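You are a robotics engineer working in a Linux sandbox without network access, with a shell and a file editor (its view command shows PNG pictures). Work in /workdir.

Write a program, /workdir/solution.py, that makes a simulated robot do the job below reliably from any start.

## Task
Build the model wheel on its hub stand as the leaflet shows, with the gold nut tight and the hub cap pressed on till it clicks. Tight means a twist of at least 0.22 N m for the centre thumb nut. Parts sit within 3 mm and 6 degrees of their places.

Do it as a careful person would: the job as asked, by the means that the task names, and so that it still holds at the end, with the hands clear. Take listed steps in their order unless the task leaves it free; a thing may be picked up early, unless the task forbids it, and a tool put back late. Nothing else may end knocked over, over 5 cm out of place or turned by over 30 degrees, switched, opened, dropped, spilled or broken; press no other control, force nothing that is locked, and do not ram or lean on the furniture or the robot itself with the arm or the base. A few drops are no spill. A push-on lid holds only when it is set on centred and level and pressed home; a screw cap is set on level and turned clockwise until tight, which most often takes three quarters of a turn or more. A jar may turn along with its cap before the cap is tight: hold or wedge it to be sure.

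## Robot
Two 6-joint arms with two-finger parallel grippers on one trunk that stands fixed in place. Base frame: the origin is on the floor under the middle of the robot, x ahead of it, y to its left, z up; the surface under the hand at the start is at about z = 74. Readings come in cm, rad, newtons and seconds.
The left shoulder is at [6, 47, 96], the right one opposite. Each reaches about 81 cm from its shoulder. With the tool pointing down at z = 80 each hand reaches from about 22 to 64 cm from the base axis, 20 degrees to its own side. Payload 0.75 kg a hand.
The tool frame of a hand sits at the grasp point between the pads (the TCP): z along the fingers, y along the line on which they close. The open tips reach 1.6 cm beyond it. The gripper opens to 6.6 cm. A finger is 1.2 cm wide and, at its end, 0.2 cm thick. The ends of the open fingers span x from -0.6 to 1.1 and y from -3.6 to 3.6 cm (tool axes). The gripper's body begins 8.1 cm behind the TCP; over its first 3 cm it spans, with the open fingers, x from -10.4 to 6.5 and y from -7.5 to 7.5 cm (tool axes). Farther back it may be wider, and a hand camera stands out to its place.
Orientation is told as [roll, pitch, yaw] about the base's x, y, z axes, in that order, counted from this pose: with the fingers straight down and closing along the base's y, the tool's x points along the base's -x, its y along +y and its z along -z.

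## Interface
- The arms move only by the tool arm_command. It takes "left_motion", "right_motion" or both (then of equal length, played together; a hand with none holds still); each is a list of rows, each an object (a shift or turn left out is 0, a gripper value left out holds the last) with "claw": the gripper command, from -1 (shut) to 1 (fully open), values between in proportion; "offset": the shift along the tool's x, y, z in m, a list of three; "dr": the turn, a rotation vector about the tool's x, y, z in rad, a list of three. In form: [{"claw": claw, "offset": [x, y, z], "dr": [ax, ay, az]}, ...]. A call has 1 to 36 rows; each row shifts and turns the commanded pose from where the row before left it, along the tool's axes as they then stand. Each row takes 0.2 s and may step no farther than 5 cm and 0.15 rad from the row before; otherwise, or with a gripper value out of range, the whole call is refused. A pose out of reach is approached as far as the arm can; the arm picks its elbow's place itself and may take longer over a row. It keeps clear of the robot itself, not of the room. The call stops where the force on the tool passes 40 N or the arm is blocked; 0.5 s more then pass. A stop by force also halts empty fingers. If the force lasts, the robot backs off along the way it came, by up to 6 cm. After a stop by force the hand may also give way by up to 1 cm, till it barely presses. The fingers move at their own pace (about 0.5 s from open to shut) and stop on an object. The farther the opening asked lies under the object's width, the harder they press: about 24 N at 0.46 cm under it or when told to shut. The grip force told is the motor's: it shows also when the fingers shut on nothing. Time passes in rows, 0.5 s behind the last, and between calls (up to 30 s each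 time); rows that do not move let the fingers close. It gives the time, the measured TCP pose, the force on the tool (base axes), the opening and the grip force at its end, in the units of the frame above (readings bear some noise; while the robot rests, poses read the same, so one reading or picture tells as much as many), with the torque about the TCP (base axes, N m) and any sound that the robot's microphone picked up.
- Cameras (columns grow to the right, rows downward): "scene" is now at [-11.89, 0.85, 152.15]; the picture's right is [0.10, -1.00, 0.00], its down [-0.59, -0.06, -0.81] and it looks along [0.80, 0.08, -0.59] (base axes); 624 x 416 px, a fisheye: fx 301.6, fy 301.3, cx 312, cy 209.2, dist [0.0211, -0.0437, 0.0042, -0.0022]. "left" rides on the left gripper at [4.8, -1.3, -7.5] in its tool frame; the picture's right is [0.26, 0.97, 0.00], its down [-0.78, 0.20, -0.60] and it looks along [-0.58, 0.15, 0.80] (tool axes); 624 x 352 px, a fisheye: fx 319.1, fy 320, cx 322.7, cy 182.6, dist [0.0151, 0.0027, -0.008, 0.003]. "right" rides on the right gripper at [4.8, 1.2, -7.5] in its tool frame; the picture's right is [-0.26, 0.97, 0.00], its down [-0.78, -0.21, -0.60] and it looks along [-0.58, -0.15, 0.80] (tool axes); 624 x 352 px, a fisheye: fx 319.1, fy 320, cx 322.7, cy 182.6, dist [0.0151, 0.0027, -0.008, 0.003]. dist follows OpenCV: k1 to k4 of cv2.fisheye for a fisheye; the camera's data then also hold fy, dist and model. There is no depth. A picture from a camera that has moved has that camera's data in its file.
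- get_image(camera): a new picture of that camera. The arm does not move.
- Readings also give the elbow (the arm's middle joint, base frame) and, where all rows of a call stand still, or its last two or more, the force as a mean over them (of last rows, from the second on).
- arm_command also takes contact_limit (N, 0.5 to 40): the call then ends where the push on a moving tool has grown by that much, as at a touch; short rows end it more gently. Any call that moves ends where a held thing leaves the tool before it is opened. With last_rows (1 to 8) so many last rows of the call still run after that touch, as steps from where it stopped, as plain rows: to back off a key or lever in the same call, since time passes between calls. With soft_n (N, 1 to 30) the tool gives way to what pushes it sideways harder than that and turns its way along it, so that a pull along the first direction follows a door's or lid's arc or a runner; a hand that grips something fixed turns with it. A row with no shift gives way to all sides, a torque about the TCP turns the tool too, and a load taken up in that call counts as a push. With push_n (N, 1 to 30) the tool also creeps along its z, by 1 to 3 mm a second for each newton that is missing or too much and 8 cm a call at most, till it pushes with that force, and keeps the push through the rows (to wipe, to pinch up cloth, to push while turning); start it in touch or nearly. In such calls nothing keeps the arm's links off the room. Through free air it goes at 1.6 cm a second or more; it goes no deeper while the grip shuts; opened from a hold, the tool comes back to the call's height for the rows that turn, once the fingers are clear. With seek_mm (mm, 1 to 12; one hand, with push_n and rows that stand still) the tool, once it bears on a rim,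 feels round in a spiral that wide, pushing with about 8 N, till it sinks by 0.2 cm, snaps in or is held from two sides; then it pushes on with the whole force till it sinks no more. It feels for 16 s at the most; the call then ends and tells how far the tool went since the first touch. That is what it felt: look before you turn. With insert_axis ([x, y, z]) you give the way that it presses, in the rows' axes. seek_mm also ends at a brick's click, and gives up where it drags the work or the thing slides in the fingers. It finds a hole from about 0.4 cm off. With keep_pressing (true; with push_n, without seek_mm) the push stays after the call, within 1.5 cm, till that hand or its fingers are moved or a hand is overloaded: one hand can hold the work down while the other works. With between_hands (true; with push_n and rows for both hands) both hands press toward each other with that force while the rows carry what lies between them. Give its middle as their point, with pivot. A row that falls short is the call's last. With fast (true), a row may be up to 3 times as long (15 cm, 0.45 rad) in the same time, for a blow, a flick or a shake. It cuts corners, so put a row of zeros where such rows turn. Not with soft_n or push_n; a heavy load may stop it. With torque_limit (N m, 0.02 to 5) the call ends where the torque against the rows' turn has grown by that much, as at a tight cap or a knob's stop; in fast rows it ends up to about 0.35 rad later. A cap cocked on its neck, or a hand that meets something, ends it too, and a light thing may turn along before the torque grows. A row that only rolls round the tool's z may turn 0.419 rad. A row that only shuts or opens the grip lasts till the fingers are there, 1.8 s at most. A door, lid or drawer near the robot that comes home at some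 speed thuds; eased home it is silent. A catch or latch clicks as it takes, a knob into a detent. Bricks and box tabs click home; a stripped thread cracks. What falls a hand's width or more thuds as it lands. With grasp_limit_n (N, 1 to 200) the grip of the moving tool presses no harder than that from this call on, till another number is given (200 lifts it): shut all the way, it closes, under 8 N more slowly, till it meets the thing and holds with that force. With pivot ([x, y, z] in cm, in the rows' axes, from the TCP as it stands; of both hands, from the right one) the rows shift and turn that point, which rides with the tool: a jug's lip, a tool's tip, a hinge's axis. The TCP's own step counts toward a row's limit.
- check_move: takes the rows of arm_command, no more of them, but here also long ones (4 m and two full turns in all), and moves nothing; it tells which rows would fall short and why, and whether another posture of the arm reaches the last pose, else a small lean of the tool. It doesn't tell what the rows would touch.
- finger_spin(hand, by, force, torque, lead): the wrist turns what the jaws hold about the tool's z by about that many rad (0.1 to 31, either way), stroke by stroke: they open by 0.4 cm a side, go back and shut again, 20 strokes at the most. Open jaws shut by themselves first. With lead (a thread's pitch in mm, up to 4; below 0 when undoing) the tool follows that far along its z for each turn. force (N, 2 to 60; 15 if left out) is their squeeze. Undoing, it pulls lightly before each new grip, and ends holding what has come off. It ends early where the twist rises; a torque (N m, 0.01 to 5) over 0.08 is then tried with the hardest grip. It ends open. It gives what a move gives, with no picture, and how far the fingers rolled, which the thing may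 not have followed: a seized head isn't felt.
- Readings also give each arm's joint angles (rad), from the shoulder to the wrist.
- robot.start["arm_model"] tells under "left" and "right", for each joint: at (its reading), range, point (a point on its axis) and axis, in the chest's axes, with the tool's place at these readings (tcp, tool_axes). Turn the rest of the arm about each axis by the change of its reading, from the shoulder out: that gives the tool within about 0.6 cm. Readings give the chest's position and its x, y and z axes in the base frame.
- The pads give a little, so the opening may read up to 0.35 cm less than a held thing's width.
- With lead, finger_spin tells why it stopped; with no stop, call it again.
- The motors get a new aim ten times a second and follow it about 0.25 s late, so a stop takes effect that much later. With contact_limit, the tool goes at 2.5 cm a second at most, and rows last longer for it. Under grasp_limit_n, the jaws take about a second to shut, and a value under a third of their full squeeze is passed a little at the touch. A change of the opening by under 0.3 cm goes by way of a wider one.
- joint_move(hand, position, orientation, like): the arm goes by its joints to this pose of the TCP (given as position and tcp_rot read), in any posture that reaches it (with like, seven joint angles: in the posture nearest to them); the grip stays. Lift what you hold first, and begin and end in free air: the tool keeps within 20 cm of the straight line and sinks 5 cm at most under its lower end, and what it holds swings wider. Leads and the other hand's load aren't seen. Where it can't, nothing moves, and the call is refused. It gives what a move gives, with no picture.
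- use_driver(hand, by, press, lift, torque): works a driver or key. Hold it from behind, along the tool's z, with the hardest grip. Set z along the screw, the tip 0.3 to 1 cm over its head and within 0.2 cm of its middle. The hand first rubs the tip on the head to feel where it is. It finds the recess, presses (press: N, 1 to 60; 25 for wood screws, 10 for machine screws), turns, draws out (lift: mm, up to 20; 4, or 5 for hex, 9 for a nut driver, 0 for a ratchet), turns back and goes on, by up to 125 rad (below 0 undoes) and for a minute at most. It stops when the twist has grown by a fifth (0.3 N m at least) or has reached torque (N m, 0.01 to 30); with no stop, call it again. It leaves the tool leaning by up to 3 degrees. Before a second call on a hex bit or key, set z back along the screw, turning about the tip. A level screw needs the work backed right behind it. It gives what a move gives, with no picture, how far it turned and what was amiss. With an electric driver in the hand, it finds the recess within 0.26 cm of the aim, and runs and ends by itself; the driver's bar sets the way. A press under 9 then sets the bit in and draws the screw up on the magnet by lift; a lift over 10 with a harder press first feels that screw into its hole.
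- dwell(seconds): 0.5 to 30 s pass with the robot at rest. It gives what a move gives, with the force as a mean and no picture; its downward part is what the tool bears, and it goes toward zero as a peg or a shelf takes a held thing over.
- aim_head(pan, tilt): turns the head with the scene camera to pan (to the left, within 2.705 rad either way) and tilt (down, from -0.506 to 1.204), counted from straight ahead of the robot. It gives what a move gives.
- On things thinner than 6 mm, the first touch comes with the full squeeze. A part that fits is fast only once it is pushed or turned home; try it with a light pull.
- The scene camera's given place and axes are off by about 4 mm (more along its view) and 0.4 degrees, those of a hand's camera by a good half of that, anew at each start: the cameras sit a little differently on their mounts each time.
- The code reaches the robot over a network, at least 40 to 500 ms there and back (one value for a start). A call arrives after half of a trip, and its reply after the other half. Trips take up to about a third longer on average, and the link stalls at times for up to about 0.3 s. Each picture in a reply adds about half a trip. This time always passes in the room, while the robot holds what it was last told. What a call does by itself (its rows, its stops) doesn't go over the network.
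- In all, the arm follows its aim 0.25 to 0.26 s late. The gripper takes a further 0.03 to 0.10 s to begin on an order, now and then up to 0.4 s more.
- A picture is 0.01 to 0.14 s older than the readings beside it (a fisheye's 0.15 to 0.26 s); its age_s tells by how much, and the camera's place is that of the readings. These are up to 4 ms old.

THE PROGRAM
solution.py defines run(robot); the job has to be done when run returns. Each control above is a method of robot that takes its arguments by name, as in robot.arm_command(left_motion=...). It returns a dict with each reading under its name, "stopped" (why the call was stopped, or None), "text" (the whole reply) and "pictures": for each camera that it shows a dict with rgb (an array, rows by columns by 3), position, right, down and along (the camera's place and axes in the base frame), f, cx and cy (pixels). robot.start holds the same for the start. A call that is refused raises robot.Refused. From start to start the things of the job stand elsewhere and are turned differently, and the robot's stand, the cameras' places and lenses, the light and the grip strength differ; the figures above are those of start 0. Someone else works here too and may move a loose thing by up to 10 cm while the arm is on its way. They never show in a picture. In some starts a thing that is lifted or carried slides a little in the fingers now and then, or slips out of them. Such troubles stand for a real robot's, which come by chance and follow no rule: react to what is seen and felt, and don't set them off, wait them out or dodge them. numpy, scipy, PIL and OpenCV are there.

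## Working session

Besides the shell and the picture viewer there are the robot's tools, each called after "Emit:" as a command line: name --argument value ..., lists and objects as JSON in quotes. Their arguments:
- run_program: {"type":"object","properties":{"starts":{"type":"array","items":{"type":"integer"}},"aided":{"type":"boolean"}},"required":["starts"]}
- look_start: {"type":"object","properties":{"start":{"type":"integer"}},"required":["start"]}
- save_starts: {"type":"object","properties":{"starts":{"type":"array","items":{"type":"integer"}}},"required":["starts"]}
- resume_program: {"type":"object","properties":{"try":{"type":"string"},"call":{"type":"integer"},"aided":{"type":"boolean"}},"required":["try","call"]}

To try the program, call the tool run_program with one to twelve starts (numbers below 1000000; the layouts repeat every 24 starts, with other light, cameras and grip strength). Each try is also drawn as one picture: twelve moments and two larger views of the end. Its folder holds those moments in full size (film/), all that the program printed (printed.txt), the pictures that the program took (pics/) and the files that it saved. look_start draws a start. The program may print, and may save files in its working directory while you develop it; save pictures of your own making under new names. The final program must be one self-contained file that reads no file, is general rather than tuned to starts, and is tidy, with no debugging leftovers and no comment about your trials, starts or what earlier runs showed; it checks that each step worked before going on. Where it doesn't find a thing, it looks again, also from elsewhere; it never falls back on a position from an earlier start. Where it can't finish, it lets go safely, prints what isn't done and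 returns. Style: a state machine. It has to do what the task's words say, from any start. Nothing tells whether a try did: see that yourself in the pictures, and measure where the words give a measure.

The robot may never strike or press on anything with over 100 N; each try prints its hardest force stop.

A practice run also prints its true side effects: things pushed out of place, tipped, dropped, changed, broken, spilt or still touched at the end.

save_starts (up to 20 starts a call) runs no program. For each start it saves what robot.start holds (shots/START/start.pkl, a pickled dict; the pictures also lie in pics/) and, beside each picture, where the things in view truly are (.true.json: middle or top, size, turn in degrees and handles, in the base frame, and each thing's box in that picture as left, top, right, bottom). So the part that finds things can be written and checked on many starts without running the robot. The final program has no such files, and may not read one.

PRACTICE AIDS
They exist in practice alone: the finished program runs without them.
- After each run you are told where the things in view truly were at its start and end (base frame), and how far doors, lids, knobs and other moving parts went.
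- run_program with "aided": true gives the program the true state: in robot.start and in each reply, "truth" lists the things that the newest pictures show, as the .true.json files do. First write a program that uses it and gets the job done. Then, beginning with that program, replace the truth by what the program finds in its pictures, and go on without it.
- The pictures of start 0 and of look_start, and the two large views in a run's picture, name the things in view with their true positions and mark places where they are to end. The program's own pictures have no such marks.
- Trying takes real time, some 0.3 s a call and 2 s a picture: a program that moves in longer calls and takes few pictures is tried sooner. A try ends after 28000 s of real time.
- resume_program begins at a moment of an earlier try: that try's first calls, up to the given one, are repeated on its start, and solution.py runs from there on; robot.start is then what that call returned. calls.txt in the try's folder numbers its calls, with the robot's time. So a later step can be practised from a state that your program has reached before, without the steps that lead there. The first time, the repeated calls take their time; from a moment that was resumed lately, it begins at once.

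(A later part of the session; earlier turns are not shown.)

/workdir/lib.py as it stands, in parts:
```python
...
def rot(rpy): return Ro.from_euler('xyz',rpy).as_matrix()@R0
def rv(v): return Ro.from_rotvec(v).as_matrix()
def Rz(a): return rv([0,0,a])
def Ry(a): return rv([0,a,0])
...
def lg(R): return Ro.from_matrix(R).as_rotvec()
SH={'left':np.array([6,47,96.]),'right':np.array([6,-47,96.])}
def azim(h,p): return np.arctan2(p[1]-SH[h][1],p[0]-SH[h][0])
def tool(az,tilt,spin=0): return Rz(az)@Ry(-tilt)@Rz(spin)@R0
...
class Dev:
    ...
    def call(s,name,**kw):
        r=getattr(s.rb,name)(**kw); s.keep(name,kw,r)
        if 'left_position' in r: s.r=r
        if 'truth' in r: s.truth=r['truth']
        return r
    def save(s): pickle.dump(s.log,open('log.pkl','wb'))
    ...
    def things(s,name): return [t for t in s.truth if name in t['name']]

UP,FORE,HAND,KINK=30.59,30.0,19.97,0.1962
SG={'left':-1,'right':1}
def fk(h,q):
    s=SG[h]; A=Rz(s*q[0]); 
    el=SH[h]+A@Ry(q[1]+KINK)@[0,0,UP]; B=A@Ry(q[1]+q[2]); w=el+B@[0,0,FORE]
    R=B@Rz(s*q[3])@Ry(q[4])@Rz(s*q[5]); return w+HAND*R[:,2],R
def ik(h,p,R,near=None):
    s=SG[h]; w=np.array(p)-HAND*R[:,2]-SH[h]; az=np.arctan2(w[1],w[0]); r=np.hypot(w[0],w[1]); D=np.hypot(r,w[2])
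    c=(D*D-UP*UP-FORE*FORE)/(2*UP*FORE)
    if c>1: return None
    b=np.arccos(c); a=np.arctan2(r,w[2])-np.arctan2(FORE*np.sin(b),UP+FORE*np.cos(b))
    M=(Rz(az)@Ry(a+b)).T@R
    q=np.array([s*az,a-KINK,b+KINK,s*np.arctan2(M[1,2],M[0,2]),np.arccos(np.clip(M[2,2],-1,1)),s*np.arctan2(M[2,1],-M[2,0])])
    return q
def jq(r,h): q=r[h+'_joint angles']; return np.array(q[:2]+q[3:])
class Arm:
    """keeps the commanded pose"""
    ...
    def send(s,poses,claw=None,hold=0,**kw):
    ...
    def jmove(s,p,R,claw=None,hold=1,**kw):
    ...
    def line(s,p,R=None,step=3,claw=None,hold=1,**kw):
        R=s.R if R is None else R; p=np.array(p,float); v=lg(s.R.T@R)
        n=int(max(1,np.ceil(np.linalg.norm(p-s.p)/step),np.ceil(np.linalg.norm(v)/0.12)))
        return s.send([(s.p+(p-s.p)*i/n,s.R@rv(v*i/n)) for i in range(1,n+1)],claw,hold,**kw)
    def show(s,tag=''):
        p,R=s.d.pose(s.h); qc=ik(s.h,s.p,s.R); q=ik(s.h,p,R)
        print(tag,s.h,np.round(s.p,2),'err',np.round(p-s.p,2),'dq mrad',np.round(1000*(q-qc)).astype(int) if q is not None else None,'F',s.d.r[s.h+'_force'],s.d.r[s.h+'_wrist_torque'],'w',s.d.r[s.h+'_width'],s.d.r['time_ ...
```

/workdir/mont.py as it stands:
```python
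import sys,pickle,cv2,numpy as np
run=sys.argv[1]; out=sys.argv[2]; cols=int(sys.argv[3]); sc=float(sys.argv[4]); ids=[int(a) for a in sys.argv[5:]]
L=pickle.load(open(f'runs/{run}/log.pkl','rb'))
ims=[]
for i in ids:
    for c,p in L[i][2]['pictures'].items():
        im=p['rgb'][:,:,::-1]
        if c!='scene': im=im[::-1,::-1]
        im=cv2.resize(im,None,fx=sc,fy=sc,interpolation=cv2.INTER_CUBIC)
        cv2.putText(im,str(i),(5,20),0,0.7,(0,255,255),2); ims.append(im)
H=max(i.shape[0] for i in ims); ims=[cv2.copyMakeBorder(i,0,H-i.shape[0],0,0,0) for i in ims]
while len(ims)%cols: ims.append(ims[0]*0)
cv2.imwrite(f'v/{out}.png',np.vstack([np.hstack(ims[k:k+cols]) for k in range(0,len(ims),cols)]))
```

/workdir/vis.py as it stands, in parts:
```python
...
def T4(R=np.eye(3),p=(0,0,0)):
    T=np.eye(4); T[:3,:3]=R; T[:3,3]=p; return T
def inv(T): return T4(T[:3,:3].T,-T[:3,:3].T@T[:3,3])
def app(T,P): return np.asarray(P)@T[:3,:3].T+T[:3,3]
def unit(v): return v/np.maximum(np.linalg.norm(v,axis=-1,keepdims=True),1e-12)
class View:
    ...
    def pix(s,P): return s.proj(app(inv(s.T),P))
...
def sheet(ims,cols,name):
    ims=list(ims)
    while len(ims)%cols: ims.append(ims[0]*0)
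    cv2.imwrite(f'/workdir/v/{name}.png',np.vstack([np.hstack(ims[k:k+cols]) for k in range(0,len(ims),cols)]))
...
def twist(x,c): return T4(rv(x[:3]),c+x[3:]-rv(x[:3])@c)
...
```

View /workdir/v/a.png

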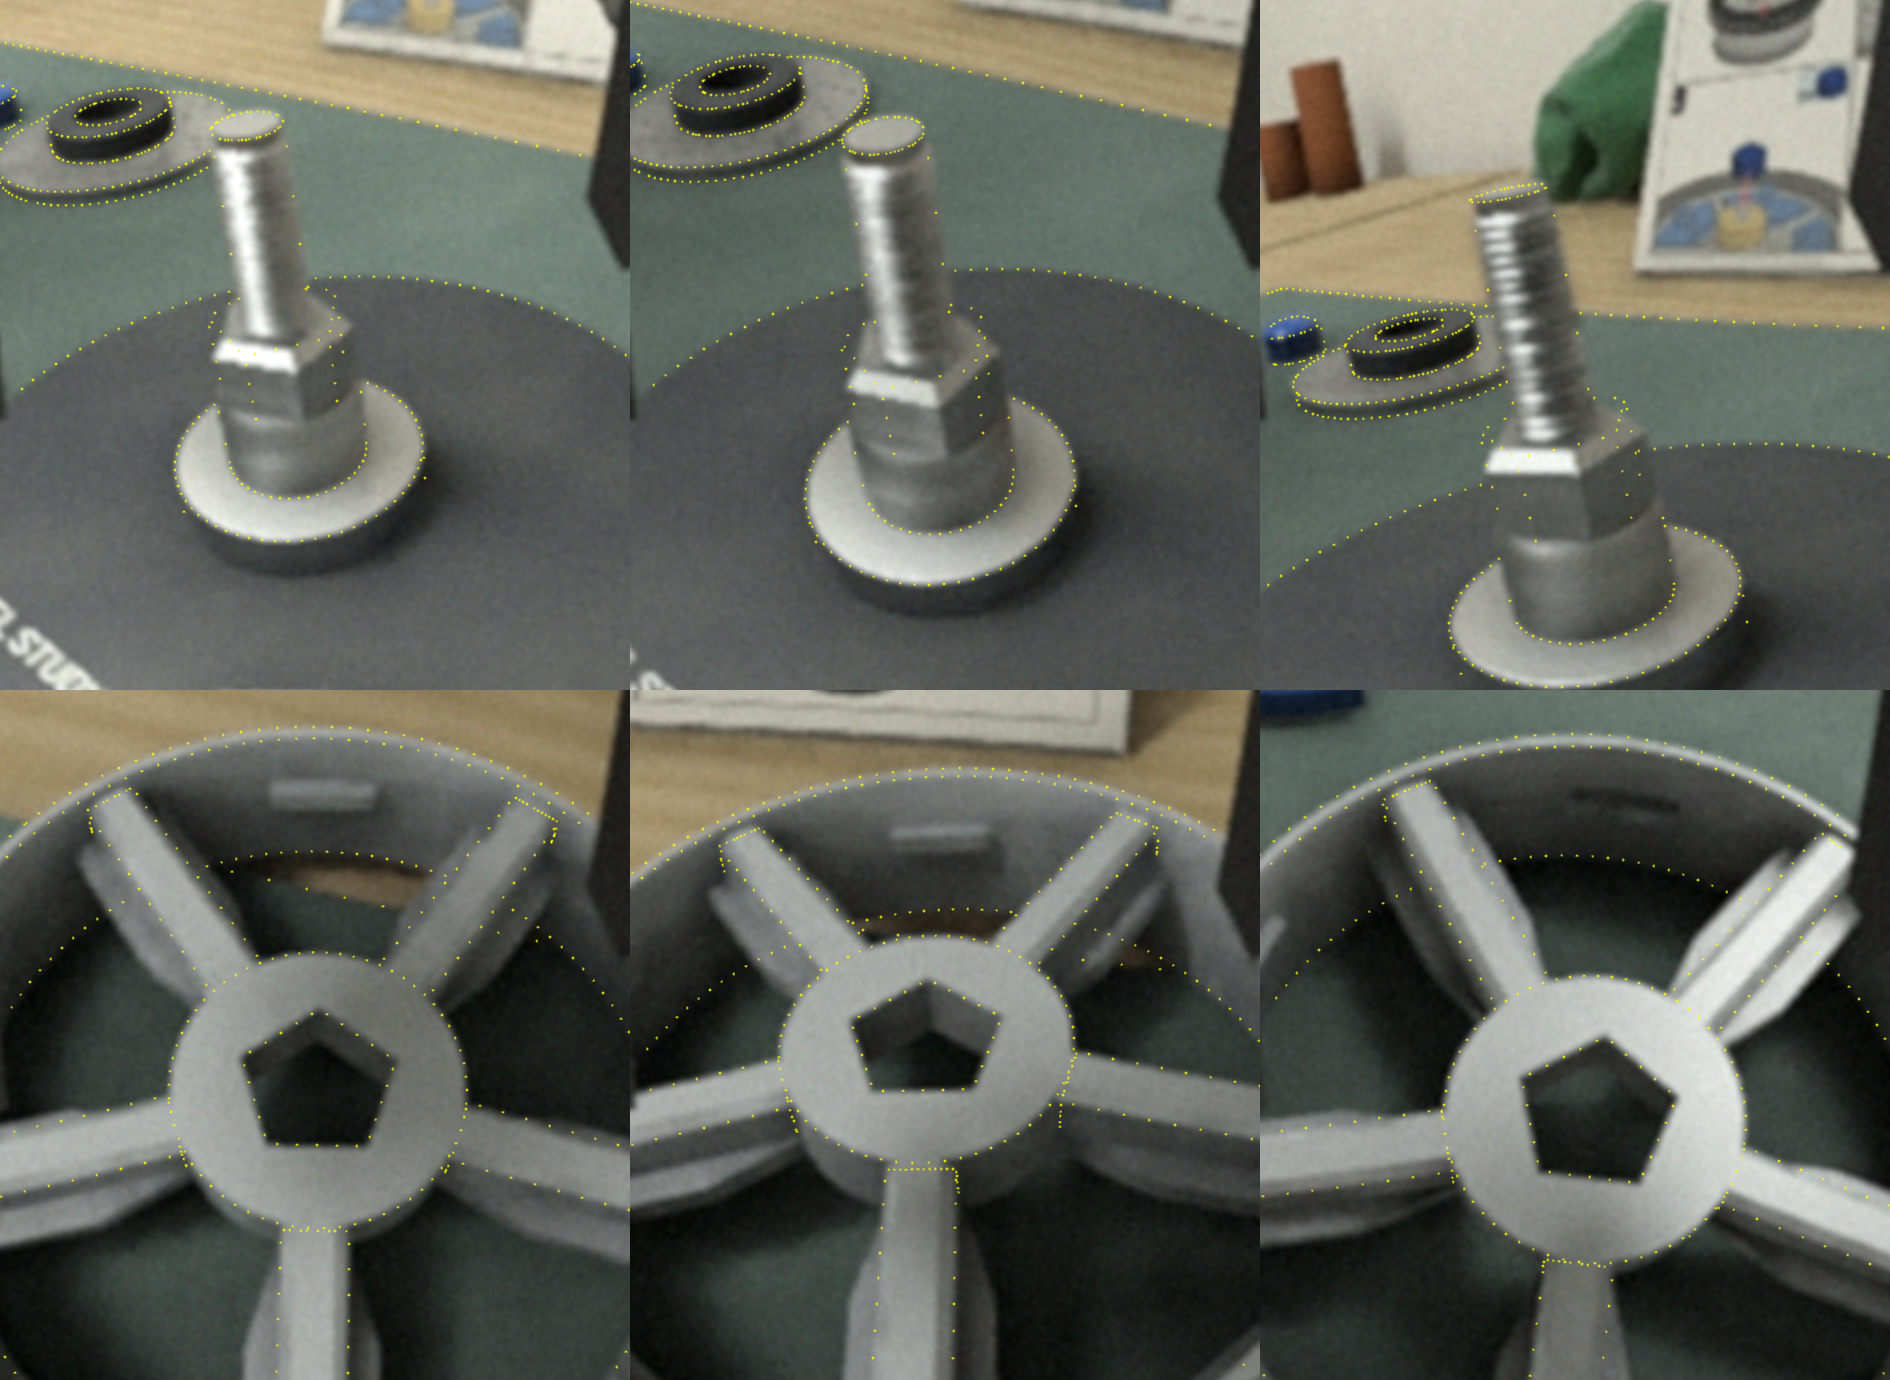

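```bash
cd /workdir; cat > t4.py <<'EOF'
from geo import *
from lib import *
from scipy.optimize import least_squares
L={6:pickle.load(open('runs/006_start8/log.pkl','rb')),5:pickle.load(open('runs/005_start8/log.pkl','rb'))}
G,Bp,F=pickle.load(open('fit1.pkl','rb'))
D=[]
for run,i,h,T in F:
    if h!='right' or (run,i) in [(6,91),(6,117),(5,36)]: continue
    r=L[run][i-1][2]; v=View(L[run][i][2]['pictures'][h]); q=jq(r,h); Tt=T4(rot(r[h+'_tcp_rot']),r[h+'_position'])
    D.append((run,i,q,v.read,T,inv(Tt)@v.read,r))
X=D[0][5]; print(X.round(3)); print(np.std([d[5][:3,3] for d in D],0), np.std([lg(X[:3,:3].T@d[5][:3,:3]) for d in D],0))
def grav(q,h='right'):
    out=np.zeros(6); s=SG[h]
    def U(q):
        A=Rz(s*q[0]); el=A@Ry(q[1]+KINK)@[0,0,UP]; B=A@Ry(q[1]+q[2]); w=el+B@[0,0,FORE]; p,R=fk(h,q)
        return (0.8*el[2]*.6+0.8*(el[2]+w[2])/2+0.7*(w[2]+9*R[2,2]))/50
    for j in range(6): out[j]=-(U(q+1e-4*np.eye(6)[j])-U(q))/1e-4
    return out
def model(x,d,use):
    q=d[2]; dq=x[:6]+x[12:18]*grav(q)*use[0]+use[1]*x[18:24]*np.tanh(grav(q)*30)
    p0,R0_=fk('right',q); p,R=fk('right',q+dq)
    return twist(x[24:30]*use[2],SH['right'])@T4(R,p)@inv(T4(R0_,p0))@d[3]@T4(rv(x[6:9]),x[9:12])
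for use in ([0,0,0],[1,0,0],[1,1,0],[1,1,1]):
    def res(x):
        o=[]
        for d in D:
            E=model(x,d,use)@inv(d[4]); p=np.array(d[6]['right_position']); o+=list(app(E,p)-p)+list(lg(E[:3,:3])*15)
        return np.r_[o,x*np.r_[[.3]*6,[3]*3,[.1]*3,[.3]*12,[1]*3,[.1]*3]]
    s=least_squares(res,np.zeros(30),loss='soft_l1',f_scale=0.05); r=s.fun[:-30].reshape(-1,6); print(use,s.x.round(4),'\nrms mm',(r[:,:3].std(0)*10).round(2),'deg',np.degrees(r[:,3:].std(0)/15).round(2))
for d,x in zip(D,r): print(d[:2],(x[:3]*10).round(1),np.degrees(x[3:]/15).round(2),d[6]['right_force'])
EOF
python3 t4.py
```

```text
[[-0.255 -0.775 -0.578  4.826]
 [ 0.967 -0.205 -0.153  1.235]
 [-0.    -0.598  0.801 -7.452]
 [ 0.     0.     0.     1.   ]]
[0.02987044 0.03774029 0.02179123] [0.00103036 0.00111104 0.00092623]
[0, 0, 0] [-0.0043  0.0092 -0.0105 -0.0008  0.0149 -0.0014 -0.0025 -0.0029 -0.0027
 -0.0343 -0.1568  0.0863  0.      0.      0.      0.      0.      0.
  0.      0.      0.      0.      0.      0.      0.      0.      0.
  0.      0.      0.    ] 
rms mm [0.63 0.78 0.44] deg [0.07 0.15 0.12]
[1, 0, 0] [-0.0043  0.0155 -0.007  -0.001   0.0148 -0.0019 -0.0023 -0.0032 -0.0021
 -0.0285 -0.1201  0.0487 -0.     -0.0032 -0.0061 -0.0888 -0.0349  0.
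  0.      0.      0.      0.      0.      0.      0.      0.      0.
  0.      0.      0.    ] 
rms mm [0.64 0.68 0.36] deg [0.08 0.14 0.13]
[1, 1, 0] [-0.0043  0.0078 -0.003  -0.001   0.0139 -0.002  -0.0022 -0.0033 -0.002
 -0.027  -0.1197  0.0439  0.     -0.0032 -0.0077  0.0048 -0.0822 -0.
  0.      0.0078 -0.003  -0.0046  0.004   0.      0.      0.      0.
  0.      0.      0.    ] 
rms mm [0.65 0.68 0.34] deg [0.09 0.14 0.13]
[1, 1, 1] [ 0.000e+00  2.000e-04  1.400e-03  2.000e-04  1.480e-02  2.800e-03
 -3.000e-03 -2.800e-03 -2.600e-03 -5.400e-03 -1.685e-01  1.270e-01
 -0.000e+00 -6.000e-04 -6.900e-03  9.000e-04 -3.970e-02 -0.000e+00
  0.000e+00  2.000e-04  1.400e-03 -2.400e-03  1.000e-04  0.000e+00
 -3.600e-03  4.000e-04  0.000e+00  3.043e-01 -4.520e-02 -8.200e-02] 
rms mm [0.44 0.36 0.42] deg [0.09 0.14 0.12]
(6, 64) [ 0.5 -0.3 -0.5] [ 0.01 -0.05  0.02] [-5.7, -9.7, -2.1]
(6, 66) [-0.2  0.3 -0.9] [ 0.06 -0.17  0.01] [-3.9, -5.4, 0.6]
(6, 68) [ 0.2 -0.5 -0.7] [-0.03  0.02  0.  ] [-7.0, -10.6, -1.0]
(6, 70) [-0.4 -0.  -0.3] [ 0.   -0.21  0.03] [-0.8, -0.8, 0.9]
(6, 72) [-0.2 -0.6 -0.1] [-0.    0.04  0.03] [0.0, -1.3, 1.5]
(6, 74) [-0.5 -0.1 -0.3] [ 0.01 -0.14  0.11] [2.8, 2.4, -3.1]
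(6, 76) [ 0.2 -0.1 -0.6] [ 0.01 -0.09 -0.01] [7.7, 10.9, 0.1]
(6, 78) [ 0.6 -0.1 -0. ] [ 0.04  0.09 -0.  ] [5.9, 9.4, -1.5]
(6, 80) [-0.   0.5 -0.5] [ 0.05 -0.07 -0.06] [-6.6, -5.7, 0.4]
(6, 82) [ 0.7  0.  -0.1] [-0.05  0.09 -0.04] [-2.3, -3.5, 2.5]
(6, 84) [0.5 0.1 0.1] [ 0.07  0.13 -0.04] [5.1, 8.3, -2.2]
(6, 86) [ 0.6  0.3 -0.2] [ 0.   -0.05  0.03] [0.7, 2.0, -4.5]
(6, 88) [ 0.2 -0.2 -0.3] [ 0.05 -0.08  0.05] [-8.4, -10.8, 0.3]
(6, 93) [-0.2  0.2  0.5] [-0.05  0.18  0.13] [-8.7, -5.4, 0.7]
(6, 95) [-0.1 -0.3  0.3] [ 0.11 -0.02 -0.01] [3.4, 1.9, 1.5]
(6, 97) [-0.1  0.3 -0. ] [-0.1   0.13  0.  ] [-4.7, -3.0, 0.5]
(6, 99) [-0.8  0.1  0.2] [-0.02  0.04  0.11] [5.6, 2.6, -4.0]
(6, 101) [-0.2 -0.2  0.1] [ 0.03 -0.    0.03] [-6.1, -2.6, 1.9]
(6, 103) [-0.6  0.4  0.2] [-0.06  0.01  0.08] [-3.4, -3.1, 1.3]
(6, 105) [0.4 0.1 0.2] [-0.03 -0.02 -0.03] [-6.6, -3.6, 0.1]
(6, 108) [-1.  -0.1  0.3] [0.16 0.02 0.21] [-9.1, -8.0, 1.4]
(6, 110) [-0.6 -1.2  1.2] [-0.01 -0.13 -0.07] [2.7, 2.5, -0.2]
(6, 112) [-0.2  0.7  0.5] [-0.05  0.16 -0.01] [-7.9, -7.4, 0.9]
(6, 114) [ 0.4 -0.2  0.6] [-0.06  0.1  -0.02] [10.8, 8.4, -2.6]
(5, 13) [ 0.3 -0.2 -0.2] [-0.02 -0.04  0.03] [-7.4, -10.1, -1.1]
(5, 15) [0.2 0.2 0.5] [ 0.14  0.09 -0.02] [6.3, 8.6, -3.7]
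(5, 17) [-0.   0.2 -0.2] [ 0.2   0.13 -0.05] [5.3, 5.9, -4.4]
(5, 19) [-0.3 -0.1 -0. ] [ 0.32  0.51 -0.5 ] [5.5, 4.9, -5.0]
(5, 22) [0.1 0.2 0.2] [ 0.05  0.18 -0.08] [5.3, 5.6, -5.4]
(5, 34) [ 0.4  0.2 -0.1] [ 0.17 -0.08  0.19] [-5.2, -5.7, 0.6]
(5, 39) [0.2 0.3 0.3] [0.02 0.04 0.14] [-5.2, -4.5, 1.5]
(5, 41) [-0.8 -0.6  0.1] [0.07 0.24 0.1 ] [2.0, 2.1, -3.4]
```

```bash
cd /workdir; cat > t5.py <<'EOF'
from geo import *
L={6:pickle.load(open('runs/006_start8/log.pkl','rb')),5:pickle.load(open('runs/005_start8/log.pkl','rb'))}
G,Bp,F=pickle.load(open('fit1.pkl','rb'))
def gv(run,i):
    h,pic=list(L[run][i][2]['pictures'].items())[0]; v=View(pic)
    for f in F:
        if f[:2]==(run,i): v.T=f[3]
    return v
def rect(v,P,size,px=400,up=(0,0,1),gain=1.):
    """virtual pinhole aimed at P"""
    C=v.T[:3,3]; z=unit(P-C); x=unit(np.cross(z,up)); y=np.cross(z,x); D=np.linalg.norm(P-C)
    g=(np.arange(px)-px/2+.5)/px*size; Q=P+g[None,:,None]*x+g[:,None,None]*y
    uv=v.pix(Q).astype(np.float32); im=cv2.remap(v.rgb[:,:,::-1].copy(),uv[...,0],uv[...,1],cv2.INTER_CUBIC)
    im=(255*(im/255.)**(1/gain)).astype(np.uint8)
    return im,lambda X:(np.c_[(X-C)@x,(X-C)@y]/((X-C)@z)[:,None]*D/size+.5)*px
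def plane(v,T,z,size,px=500,gain=1.,grid=1):
    g=(np.arange(px)-px/2+.5)/px*size; Q=app(T,np.stack(np.broadcast_arrays(g[None,:],-g[:,None],z),-1))
    uv=v.pix(Q).astype(np.float32); im=cv2.remap(v.rgb[:,:,::-1].copy(),uv[...,0],uv[...,1],cv2.INTER_CUBIC)
    im=(255*(im/255.)**(1/gain)).astype(np.uint8)
    for a in np.arange(-10,11,grid):
        for b in np.arange(-10,11,grid): cv2.circle(im,(int((a/size+.5)*px),int((b/size+.5)*px)),3 if a==0 and b==0 else 1,(0,255,255),-1)
    return im
if __name__=='__main__':
    P=np.array([54.3,-7.2,76.4]); ims=[rect(gv(*k),P,5,330,gain=1.4)[0] for k in [(6,108),(6,110),(6,112),(6,114),(6,117),(5,31),(5,67),(5,17),(6,95),(6,84)]]
    P=np.array([32.6,-32.4,76.0]); ims+=[rect(gv(5,46),P,9,330,gain=1.5)[0],rect(gv(5,48),P,9,330,gain=1.5)[0]]
    P=np.array([40,-24.2,76.0]); ims+=[rect(gv(5,k),P,9,330,gain=1.5)[0] for k in (39,41,34)]
    P=np.array([55.3,-35,76.0]); ims+=[rect(gv(6,k),P,9,330,gain=1.5)[0] for k in (93,97,99)]
    P=np.array([42.3,-36.1,76.0]); ims+=[rect(gv(6,k),P,9,330,gain=1.5)[0] for k in (97,120)]
    sheet(ims,5,'a')
EOF
python3 t5.py; python3 mont.py 006_start8 b 3 1.0 133 135 137 139 141 126
```

```text
(no output)
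```

View /workdir/v/a.png

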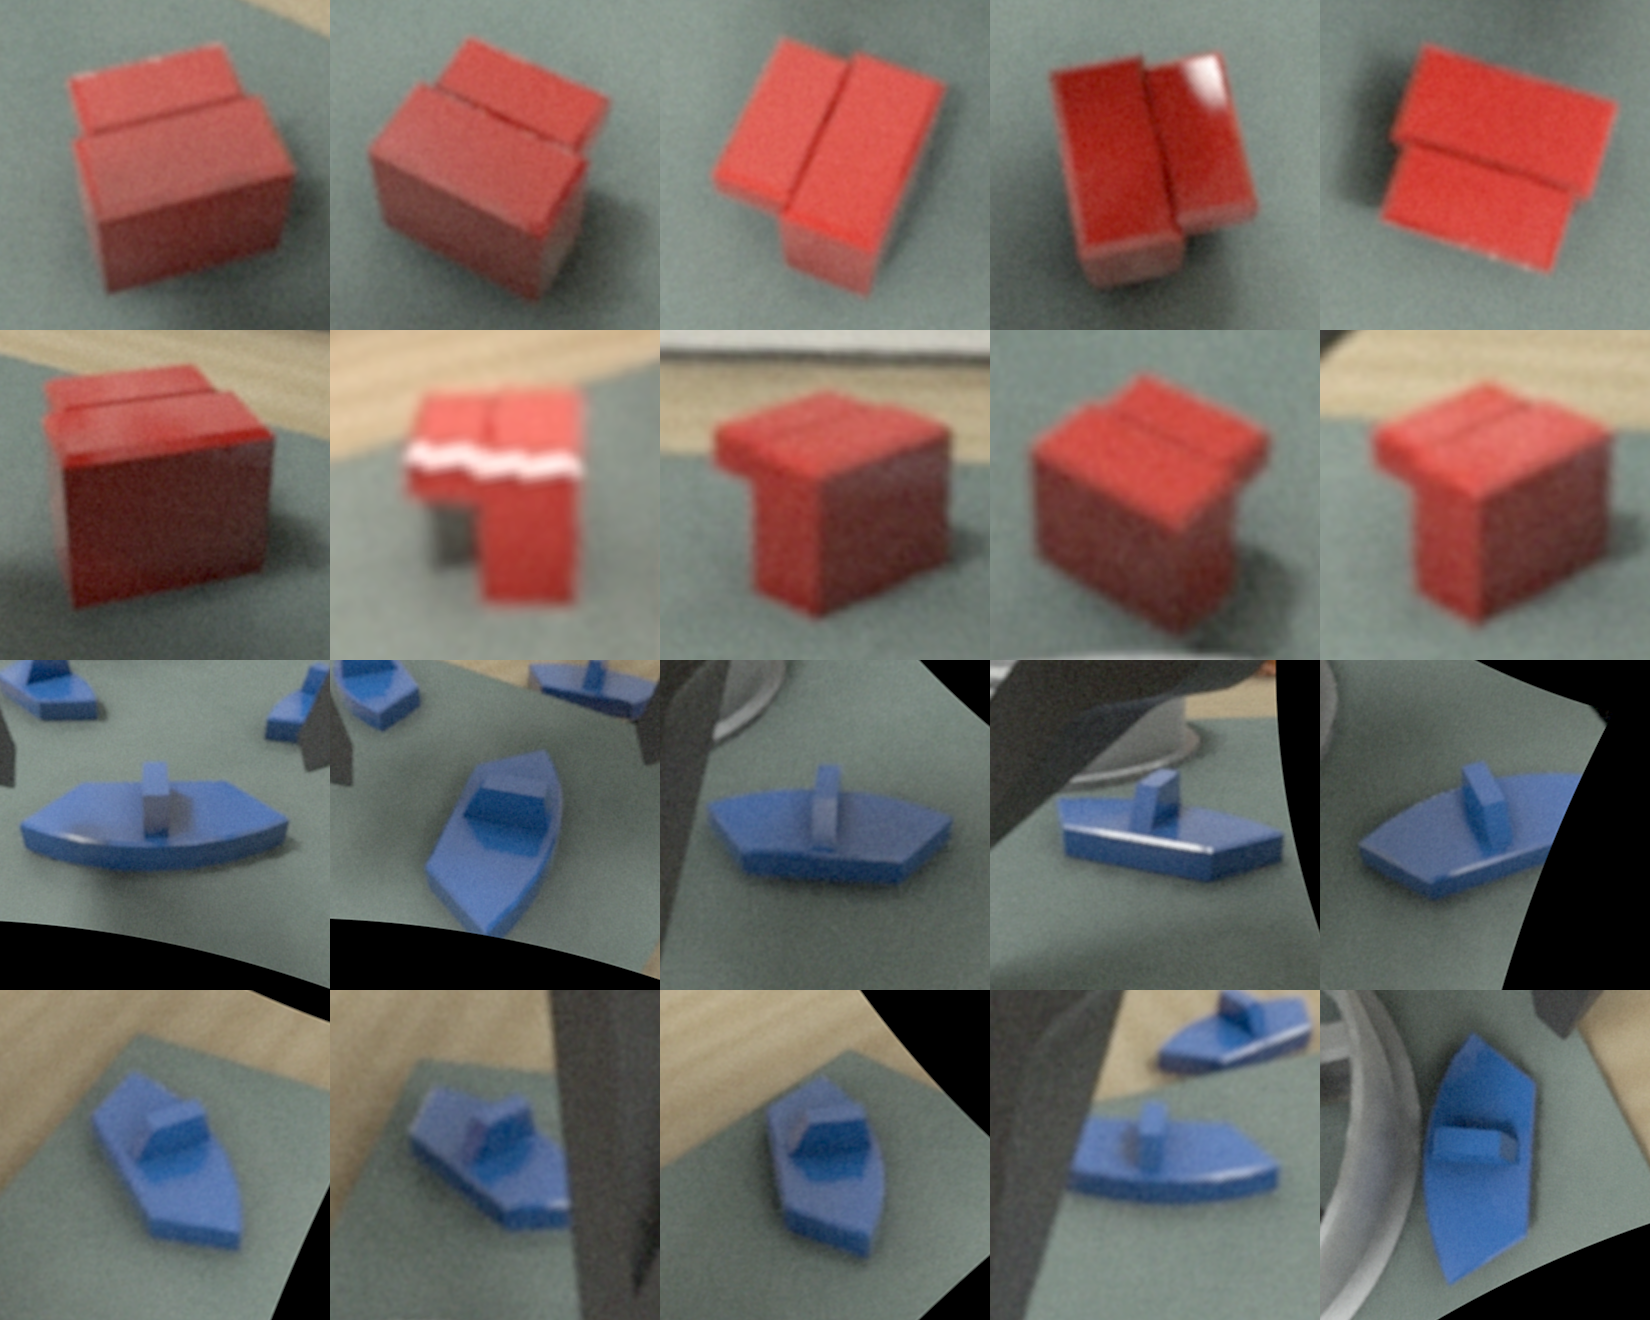

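View /workdir/v/b.png

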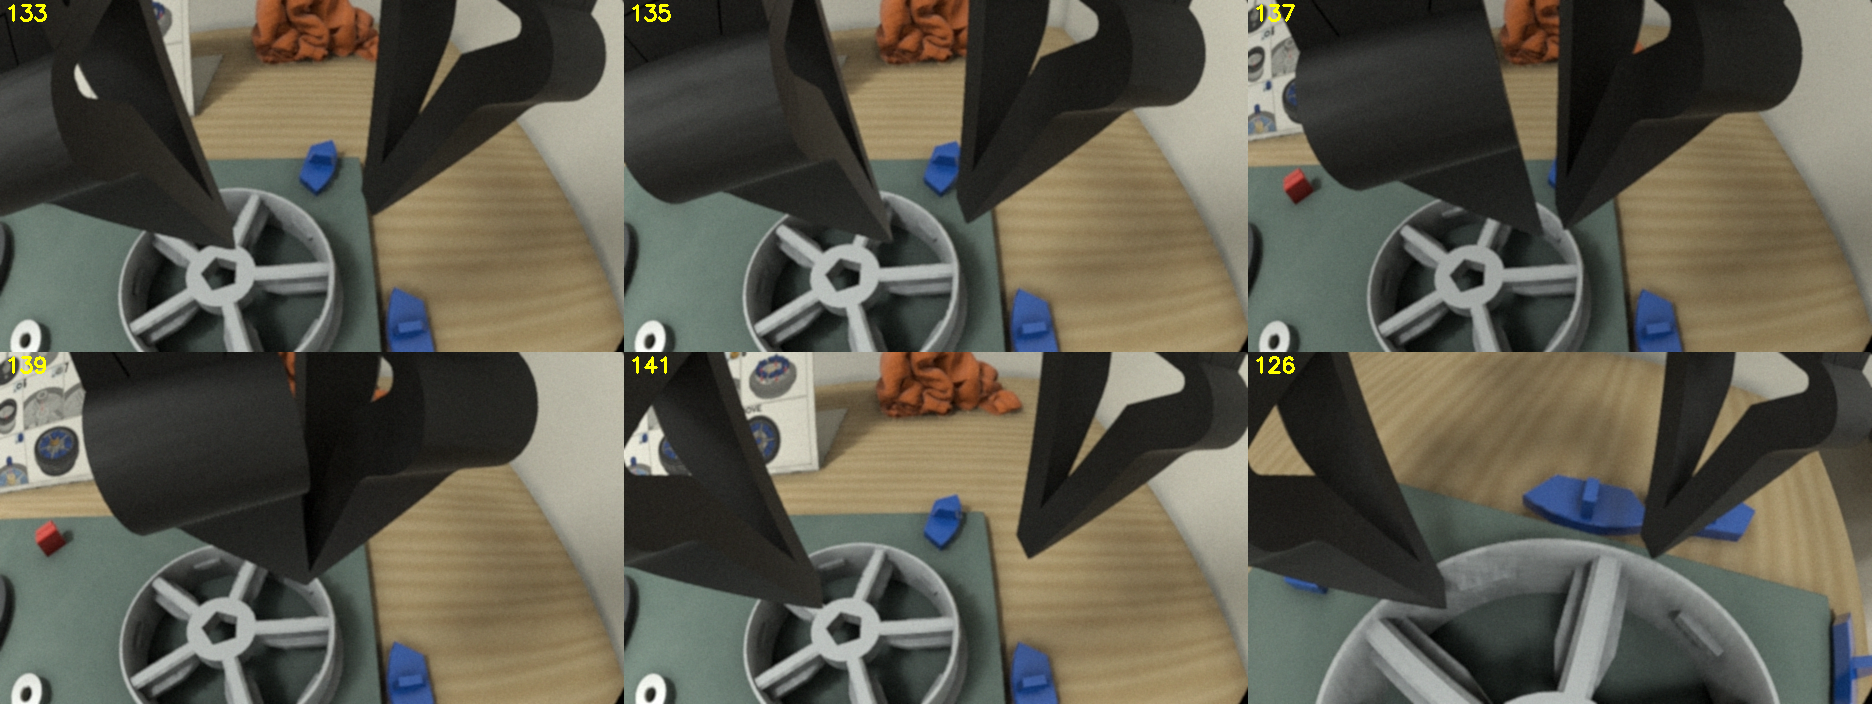

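```bash
cd /workdir; cat > solution.py <<'EOF'
import sys; sys.path.insert(0,'/workdir')
from lib import *
def run(robot):
    d=Dev(robot)
    try: main(d)
    finally: d.save()
def main(d):
    T={t['name']:np.array(t['centre']) for t in d.truth}
    A={h:Arm(d,h) for h in SH}
    def hop(h,p,R,z=93,**k):
        a=A[h]
        if a.p[2]<z-1:
            up=a.p*[1,1,0]+[0,0,z]
            while ik(h,up,a.R) is None: up[:2]+=(SH[h]-up)[:2]*0.02
            a.line(up,hold=0)
        up=p*[1,1,0]+[0,0,max(z,p[2])]
        while ik(h,up,R) is None: up[:2]+=(SH[h]-up)[:2]*0.02
        a.jmove(up,R,hold=0); a.line(p,hold=2,**k)
    def look(h,target,tilt,dist,daz=0,spin=0):
        for tl in np.arange(tilt,0.8,0.08):
            R=tool(azim(h,target)+daz,tl,spin)
            cam=np.array([4.8,-1.3 if h=='left' else 1.2,-7.5]); dr=np.array([-0.33,0.1 if h=='left' else -0.1,0.94])
            p=np.array(target)-R@(cam+dist*dr); q=ik(h,p,R)
            if q is not None and q[2]>0.35: break
        if q is None or q[4]<0.15 or abs(q[5])>2.9: print('skip',target,tilt,daz,spin,q); return
        hop(h,p,R,z=88); d.pic(h)
    S=T['hub stand']
    if abs(S[1]-0.5)<.1:
        A['left'].jmove(np.array([36,12,97.]),tool(-1.3,0.75))
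        A['right'].jmove(np.array([33,-12,97.]),tool(1.0,0.1))
        d.pic('left')
        A['right'].jmove(np.array([33,-12,92.]),tool(1.0,0.1,-1.0)); d.pic('left')
        A['right'].jmove(np.array([33,-12,92.]),tool(1.0,0.1,-2.5)); d.pic('left')
        A['right'].jmove(np.array([33,-12,92.]),tool(1.0,0.1,0.5)); d.pic('left')
        A['right'].jmove(np.array([33,-12,92.]),tool(1.0,0.1,2.1)); d.pic('left')
        A['right'].jmove(np.array([33,-12,92.]),tool(1.0,0.1,-1.0),claw=-1,hold=3); d.pic('left')
        for c in (0.5,0,-0.5,-0.8,-1,1):
            A['left'].send([],claw=c,hold=3); A['left'].show(); d.pic('left')
        A['left'].jmove(np.array([28,30,100.]),tool(-0.6,0))
        a=A['right']; az=azim('right',S); R=tool(az,0.35)
        hop('right',S*[1,1,0]+[0,0,83],R,claw=1); a.show(); d.pic('right')
        a.send([],claw=-1,hold=4); a.show()
        for k in range(6):
            a.line(a.p+0.5*np.array([np.sin(az),-np.cos(az),0]),hold=1); a.show('pull')
        d.pic('right'); print(d.things('stand'),d.things('board'))
        a.line(a.p-3*np.array([np.sin(az),-np.cos(az),0]),hold=1)
        a.send([],claw=1,hold=3); a.line(a.p+[0,0,8])
    else:
        for h in SH: A[h].jmove(np.array([28,-30*SG[h],100.]),tool(0.6*SG[h],0))
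        d.call('aim_head',pan=0,tilt=0.9); d.pic('scene')
        for h in SH:
            look(h,S,0.1,25); look(h,S,0.3,20,0.5*SG[h])
            for t in list(d.log[-1][2]['truth'] if 0 else [t for n,k,r in d.log for t in r.get('truth',[]) if 'scene' in r['pictures'] and n=='get_image']):
                if t['tilt'] and (t['centre'][1]>-3)==(h=='left'):
                    print(t); look(h,np.array(t['centre']),0,15); look(h,np.array(t['centre']),0,15,spin=1.5*SG[h])
            hop(h,np.array([28,-30*SG[h],100.]),tool(0.6*SG[h],0))
EOF
```

```text
(no output)
```

Emit:
run_program --starts '[7,9,11,10]' --aided true

```text
start 7: the program ran to its end; ended at 54 s after 40 calls; force stops 0; side effects: none; picture: runs/007_start7/film.png
truly, at the start (base frame, cm): brake disc middle [61.6, 19.5, 76.0], turned 79.0 degrees; brake caliper middle [52.3, 11.1, 76.4], turned 114.0 degrees; wheel rim middle [54.3, -17.1, 77.0], turned -177.0 degrees; model tyre middle [40.1, 31.5, 76.9], turned -14.0 degrees; spacer collar middle [58.4, 29.0, 75.6], turned -48.0 degrees; spoke insert middle [59.3, -3.7, 76.2], turned -77.0 degrees; spoke insert middle [39.4, -28.4, 76.2], turned 77.0 degrees; spoke insert middle [30.9, -13.7, 75.0], turned 160.0 degrees; spoke insert middle [31.8, -38.9, 75.6], turned 176.0 degrees; spoke insert middle [61.3, -30.1, 76.2], turned -79.0 degrees; centre thumb nut middle [30.2, 6.2, 74.6], turned 20.0 degrees; hub cap middle [35.8, -3.6, 76.0], turned -38.0 degrees; hub stand middle [46.5, 0.5, 79.4], turned -90.0 degrees; wheel board middle [48.5, 0.5, 74.6], turned -90.0 degrees
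truly, at the end (base frame, cm): brake disc middle [61.6, 19.5, 76.0], turned 79.0 degrees; brake caliper middle [52.3, 11.1, 76.4], turned 114.0 degrees; wheel rim middle [54.3, -17.1, 77.0], turned -177.0 degrees; model tyre middle [40.1, 31.5, 76.9], turned -14.0 degrees; spacer collar middle [58.4, 29.0, 75.6], turned -48.0 degrees; spoke insert middle [59.3, -3.7, 76.2], turned -77.0 degrees; spoke insert middle [39.4, -28.4, 76.2], turned 77.0 degrees; spoke insert middle [30.9, -13.7, 75.0], turned 160.0 degrees; spoke insert middle [31.8, -38.9, 75.6], turned 176.0 degrees; spoke insert middle [61.3, -30.1, 76.2], turned -79.0 degrees; centre thumb nut middle [30.2, 6.2, 74.6], turned 20.0 degrees; hub cap middle [35.8, -3.6, 76.0], turned -38.0 degrees; hub stand middle [46.4, 0.6, 79.4], turned -90.0 degrees; wheel board middle [48.5, 0.5, 74.6], turned -90.0 degrees; wheel leaflet middle [83.9, -0.7, 87.3], turned -77.0 degrees
pic 3 left
pic 5 left
pic 7 left
pic 9 left
pic 11 left
pic 13 left
 left [36. 12. 97.] err [-0.14 -0.06 -0.3 ] dq mrad [ 3  6  0 -2  3  2] F [1.0, -2.1, -0.4] [0.03, 0.03, -0.09] w 4.99 27.5
pic 15 left
 left [36. 12. 97.] err [-0.13 -0.06 -0.28] dq mrad [3 5 2 1 0 1] F [0.6, -0.3, -0.2] [0.1, 0.07, -0.11] w 3.31 28.9
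pic 17 left
 left [36. 12. 97.] err [-0.13 -0.05 -0.25] dq mrad [1 5 0 2 4 0] F [-0.9, -0.6, -1.5] [0.03, -0.22, 0.11] w 1.7 30.4
pic 19 left
 left [36. 12. 97.] err [ 0.    0.05 -0.29] dq mrad [ 1  5  1 -8 -2  9] F [2.3, -1.9, -0.9] [-0.01, -0.22, 0.14] w 0.6 31.9
pic 21 left
 left [36. 12. 97.] err [-0.04  0.05 -0.28] dq mrad [  1   5   0 -12   2  13] F [0.4, -0.4, -2.3] [0.01, -0.19, 0.07] w 0.0 33.3
pic 23 left
 left [36. 12. 97.] err [-0.04 -0.   -0.21] dq mrad [ 1  4  0 -2  1  2] F [2.8, -2.9, -0.4] [0.11, 0.14, -0.14] w 6.58 35.0
pic 25 left
 right [46.5  0.5 83. ] err [0.1  0.23 0.58] dq mrad [  3   0 -19  -6  15   0] F [1.8, 1.7, 2.7] [-0.07, 0.14, 0.04] w 6.6 41.5
pic 29 right
 right [46.5  0.5 83. ] err [ 0.27 -0.02  0.3 ] dq mrad [-3 -1 -6 -1  2 -1] F [-4.6, -6.6, 1.8] [0.19, -0.11, 0.01] w 1.1 43.4
pull right [46.88  0.18 83.  ] err [-0.11  0.3   0.31] dq mrad [ 6 -2 -6 -5  2  9] F [-5.8, -6.4, 0.1] [0.11, -0.28, -0.05] w 1.1 44.4
pull right [47.26 -0.15 83.  ] err [-0.49  0.63  0.31] dq mrad [13 -1 -7 -4  3 16] F [-4.7, -2.6, 1.1] [0.04, -0.29, -0.12] w 1.1 45.3
pull right [47.64 -0.47 83.  ] err [-0.86  0.95  0.31] dq mrad [21 -1 -9 -3  5 21] F [-3.3, 0.3, 3.2] [-0.17, -0.14, -0.17] w 1.1 46.3
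pull right [48.02 -0.8  83.  ] err [-1.24  1.28  0.32] dq mrad [28 -1 -8  1  5 22] F [-7.7, -4.8, 1.7] [0.04, -0.26, -0.18] w 1.1 47.3
pull right [48.4  -1.12 83.  ] err [-1.62  1.6   0.32] dq mrad [36 -2 -6  2  4 24] F [-6.1, -1.5, 2.3] [-0.09, -0.19, -0.24] w 1.1 48.2
pull right [48.78 -1.45 83.  ] err [-1.99  1.94  0.32] dq mrad [44 -2 -5  3  4 24] F [-9.4, -3.8, 2.4] [-0.06, -0.24, -0.21] w 1.1 49.2
pic 37 right
[{'name': 'hub stand', 'centre': [46.4, 0.6, 79.4], 'size': [15.0, 15.0, 8.4], 'yaw': -90.0, 'tilt': 0, 'foot_top_z': [75.2, 83.6]}] [{'name': 'wheel board', 'centre': [48.5, 0.5, 74.6], 'size': [82.0, 31.0, 1.2], 'yaw': -90.0, 'tilt': 0, 'foot_top_z': [74.0, 75.2]}]

start 9: the program ran to its end; ended at 84 s after 52 calls; force stops 0; side effects: none; picture: runs/007_start9/film.png
truly, at the start (base frame, cm): brake disc middle [64.8, 11.7, 75.8], turned -88.0 degrees; brake caliper middle [61.6, -10.1, 76.4], turned -58.0 degrees; wheel rim middle [61.8, -26.1, 77.0], turned -2.0 degrees; model tyre middle [48.7, 34.6, 76.9], turned 146.0 degrees; spacer collar middle [33.1, 8.3, 75.6], turned -108.0 degrees; spoke insert middle [44.0, -18.6, 76.2], turned -64.0 degrees; spoke insert middle [40.9, -42.5, 76.2], turned -179.0 degrees; spoke insert middle [32.0, -32.5, 76.0], turned -114.0 degrees; spoke insert middle [29.8, -21.2, 75.0], turned -169.0 degrees; spoke insert middle [55.0, -44.5, 76.2], turned 12.0 degrees; centre thumb nut middle [31.3, -5.2, 75.2], turned -19.0 degrees; hub cap middle [28.9, 0.9, 74.8], turned -173.0 degrees; hub stand middle [46.5, -4.5, 79.4], turned -90.0 degrees; wheel board middle [48.5, -4.5, 74.6], turned -90.0 degrees
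truly, at the end (base frame, cm): brake disc middle [66.7, 21.7, 75.6], turned -82.0 degrees; brake caliper middle [61.6, -10.1, 76.4], turned -58.0 degrees; wheel rim middle [61.8, -26.1, 77.0], turned -2.0 degrees; model tyre middle [48.7, 34.6, 76.9], turned 146.0 degrees; spacer collar middle [33.1, 8.3, 75.6], turned -108.0 degrees; spoke insert middle [44.0, -18.6, 76.2], turned -64.0 degrees; spoke insert middle [40.9, -42.5, 76.2], turned -179.0 degrees; spoke insert middle [32.0, -32.5, 76.0], turned -114.0 degrees; spoke insert middle [29.8, -21.2, 75.0], turned -169.0 degrees; spoke insert middle [55.0, -44.5, 76.2], turned 12.0 degrees; centre thumb nut middle [31.3, -5.2, 75.2], turned -19.0 degrees; hub cap middle [28.9, 0.9, 74.8], turned -173.0 degrees; hub stand middle [46.5, -4.5, 79.4], turned -90.0 degrees; wheel board middle [48.5, -4.5, 74.6], turned -90.0 degrees
pic 4 scene
pic 7 left
pic 10 left
{'name': 'brake disc', 'centre': [64.8, 11.7, 75.8], 'size': [9.2, 9.2, 1.6], 'yaw': -88.0, 'tilt': 13, 'foot_top_z': [74.0, 77.7]}
pic 13 left
pic 17 left
{'name': 'hub cap', 'centre': [28.9, 0.9, 74.8], 'size': [2.5, 2.5, 1.6], 'yaw': -173.0, 'tilt': 180, 'foot_top_z': [74.0, 75.6]}
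pic 21 left
pic 25 left
pic 31 right
pic 34 right
{'name': 'spoke insert', 'centre': [32.0, -32.5, 76.0], 'size': [2.8, 6.9, 2.1], 'yaw': -114.0, 'tilt': 19, 'foot_top_z': [73.8, 78.2]}
pic 37 right
pic 41 right
{'name': 'centre thumb nut', 'centre': [31.3, -5.2, 75.2], 'size': [3.5, 3.5, 1.3], 'yaw': -19.0, 'tilt': 21, 'foot_top_z': [73.8, 76.6]}
pic 45 right
pic 49 right

start 11: the program ran to its end; ended at 37 s after 29 calls; force stops 0; side effects: none; picture: runs/007_start11/film.png
truly, at the start (base frame, cm): brake disc middle [60.0, 10.3, 76.0], turned 21.0 degrees; brake caliper middle [35.8, 13.5, 76.4], turned -122.0 degrees; wheel rim middle [49.2, -23.2, 77.0], turned 176.0 degrees; model tyre middle [45.4, 34.9, 76.9], turned 161.0 degrees; spacer collar middle [59.7, -7.6, 75.6], turned 42.0 degrees; spoke insert middle [36.0, -18.8, 76.2], turned 50.0 degrees; spoke insert middle [31.6, -26.6, 75.9], turned -71.0 degrees; spoke insert middle [34.1, -9.3, 76.2], turned 167.0 degrees; spoke insert middle [52.3, -48.4, 75.0], turned -90.0 degrees; spoke insert middle [62.5, -30.8, 76.2], turned -37.0 degrees; centre thumb nut middle [46.3, 20.0, 75.8], turned 81.0 degrees; hub cap middle [67.5, -21.3, 74.8], turned -92.0 degrees; hub stand middle [46.5, -4.5, 79.4], turned -90.0 degrees; wheel board middle [48.5, -4.5, 74.6], turned -90.0 degrees
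truly, at the end (base frame, cm): brake disc middle [60.0, 10.3, 76.0], turned 21.0 degrees; brake caliper middle [35.8, 13.5, 76.4], turned -122.0 degrees; wheel rim middle [49.2, -23.2, 77.0], turned 176.0 degrees; model tyre middle [45.4, 34.9, 76.9], turned 161.0 degrees; spacer collar middle [59.7, -7.6, 75.6], turned 42.0 degrees; spoke insert middle [36.0, -18.8, 76.2], turned 50.0 degrees; spoke insert middle [31.6, -26.6, 75.9], turned -71.0 degrees; spoke insert middle [34.1, -9.3, 76.2], turned 167.0 degrees; spoke insert middle [52.3, -48.4, 75.0], turned -90.0 degrees; spoke insert middle [62.5, -30.8, 76.2], turned -37.0 degrees; centre thumb nut middle [46.3, 20.0, 75.8], turned 81.0 degrees; hub cap middle [67.5, -21.3, 74.8], turned -92.0 degrees; hub stand middle [46.5, -4.5, 79.4], turned -90.0 degrees; wheel board middle [48.5, -4.5, 74.6], turned -90.0 degrees
pic 4 scene
pic 7 left
pic 10 left
pic 16 right
pic 19 right
{'name': 'spoke insert', 'centre': [31.6, -26.6, 75.9], 'size': [2.8, 6.9, 2.1], 'yaw': -71.0, 'tilt': 17, 'foot_top_z': [73.8, 78.0]}
pic 22 right
pic 26 right

start 10: the program ran to its end; ended at 46 s after 29 calls; force stops 0; side effects: none; picture: runs/007_start10/film.png
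truly, at the start (base frame, cm): brake disc middle [50.5, 11.9, 76.0], turned -125.0 degrees; brake caliper middle [30.9, 14.6, 74.8], turned -7.0 degrees; wheel rim middle [61.4, -21.5, 77.0], turned -180.0 degrees; model tyre middle [48.4, 32.6, 76.9], turned 149.0 degrees; spacer collar middle [63.6, 9.0, 75.6], turned -27.0 degrees; spoke insert middle [30.0, -14.8, 75.0], turned -176.0 degrees; spoke insert middle [33.7, 0.7, 76.2], turned -34.0 degrees; spoke insert middle [60.3, -39.4, 76.2], turned 29.0 degrees; spoke insert middle [37.2, -49.9, 75.0], turned 29.0 degrees; spoke insert middle [42.7, -35.7, 76.2], turned -171.0 degrees; centre thumb nut middle [35.3, -23.5, 75.8], turned 28.0 degrees; hub cap middle [44.5, -18.3, 76.0], turned -62.0 degrees; hub stand middle [46.5, -4.5, 79.4], turned -90.0 degrees; wheel board middle [48.5, -4.5, 74.6], turned -90.0 degrees
truly, at the end (base frame, cm): brake disc middle [50.5, 11.9, 76.0], turned -125.0 degrees; brake caliper middle [30.9, 14.6, 74.8], turned -7.0 degrees; wheel rim middle [61.4, -21.5, 77.0], turned -180.0 degrees; model tyre middle [48.4, 32.6, 76.9], turned 149.0 degrees; spacer collar middle [63.6, 9.0, 75.6], turned -27.0 degrees; spoke insert middle [30.0, -14.8, 75.0], turned -176.0 degrees; spoke insert middle [33.7, 0.7, 76.2], turned -34.0 degrees; spoke insert middle [60.3, -39.4, 76.2], turned 29.0 degrees; spoke insert middle [37.2, -49.9, 75.0], turned 29.0 degrees; spoke insert middle [42.7, -35.7, 76.2], turned -171.0 degrees; centre thumb nut middle [35.3, -23.5, 75.8], turned 28.0 degrees; hub cap middle [44.5, -18.3, 76.0], turned -62.0 degrees; hub stand middle [46.5, -4.5, 79.4], turned -90.0 degrees; wheel board middle [48.5, -4.5, 74.6], turned -90.0 degrees
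pic 4 scene
pic 7 left
pic 10 left
{'name': 'brake caliper', 'centre': [30.9, 14.6, 74.8], 'size': [2.5, 2.8, 2.4], 'yaw': -7.0, 'tilt': 56, 'foot_top_z': [73.1, 76.5]}
pic 13 left
pic 17 left
pic 23 right
pic 26 right
```

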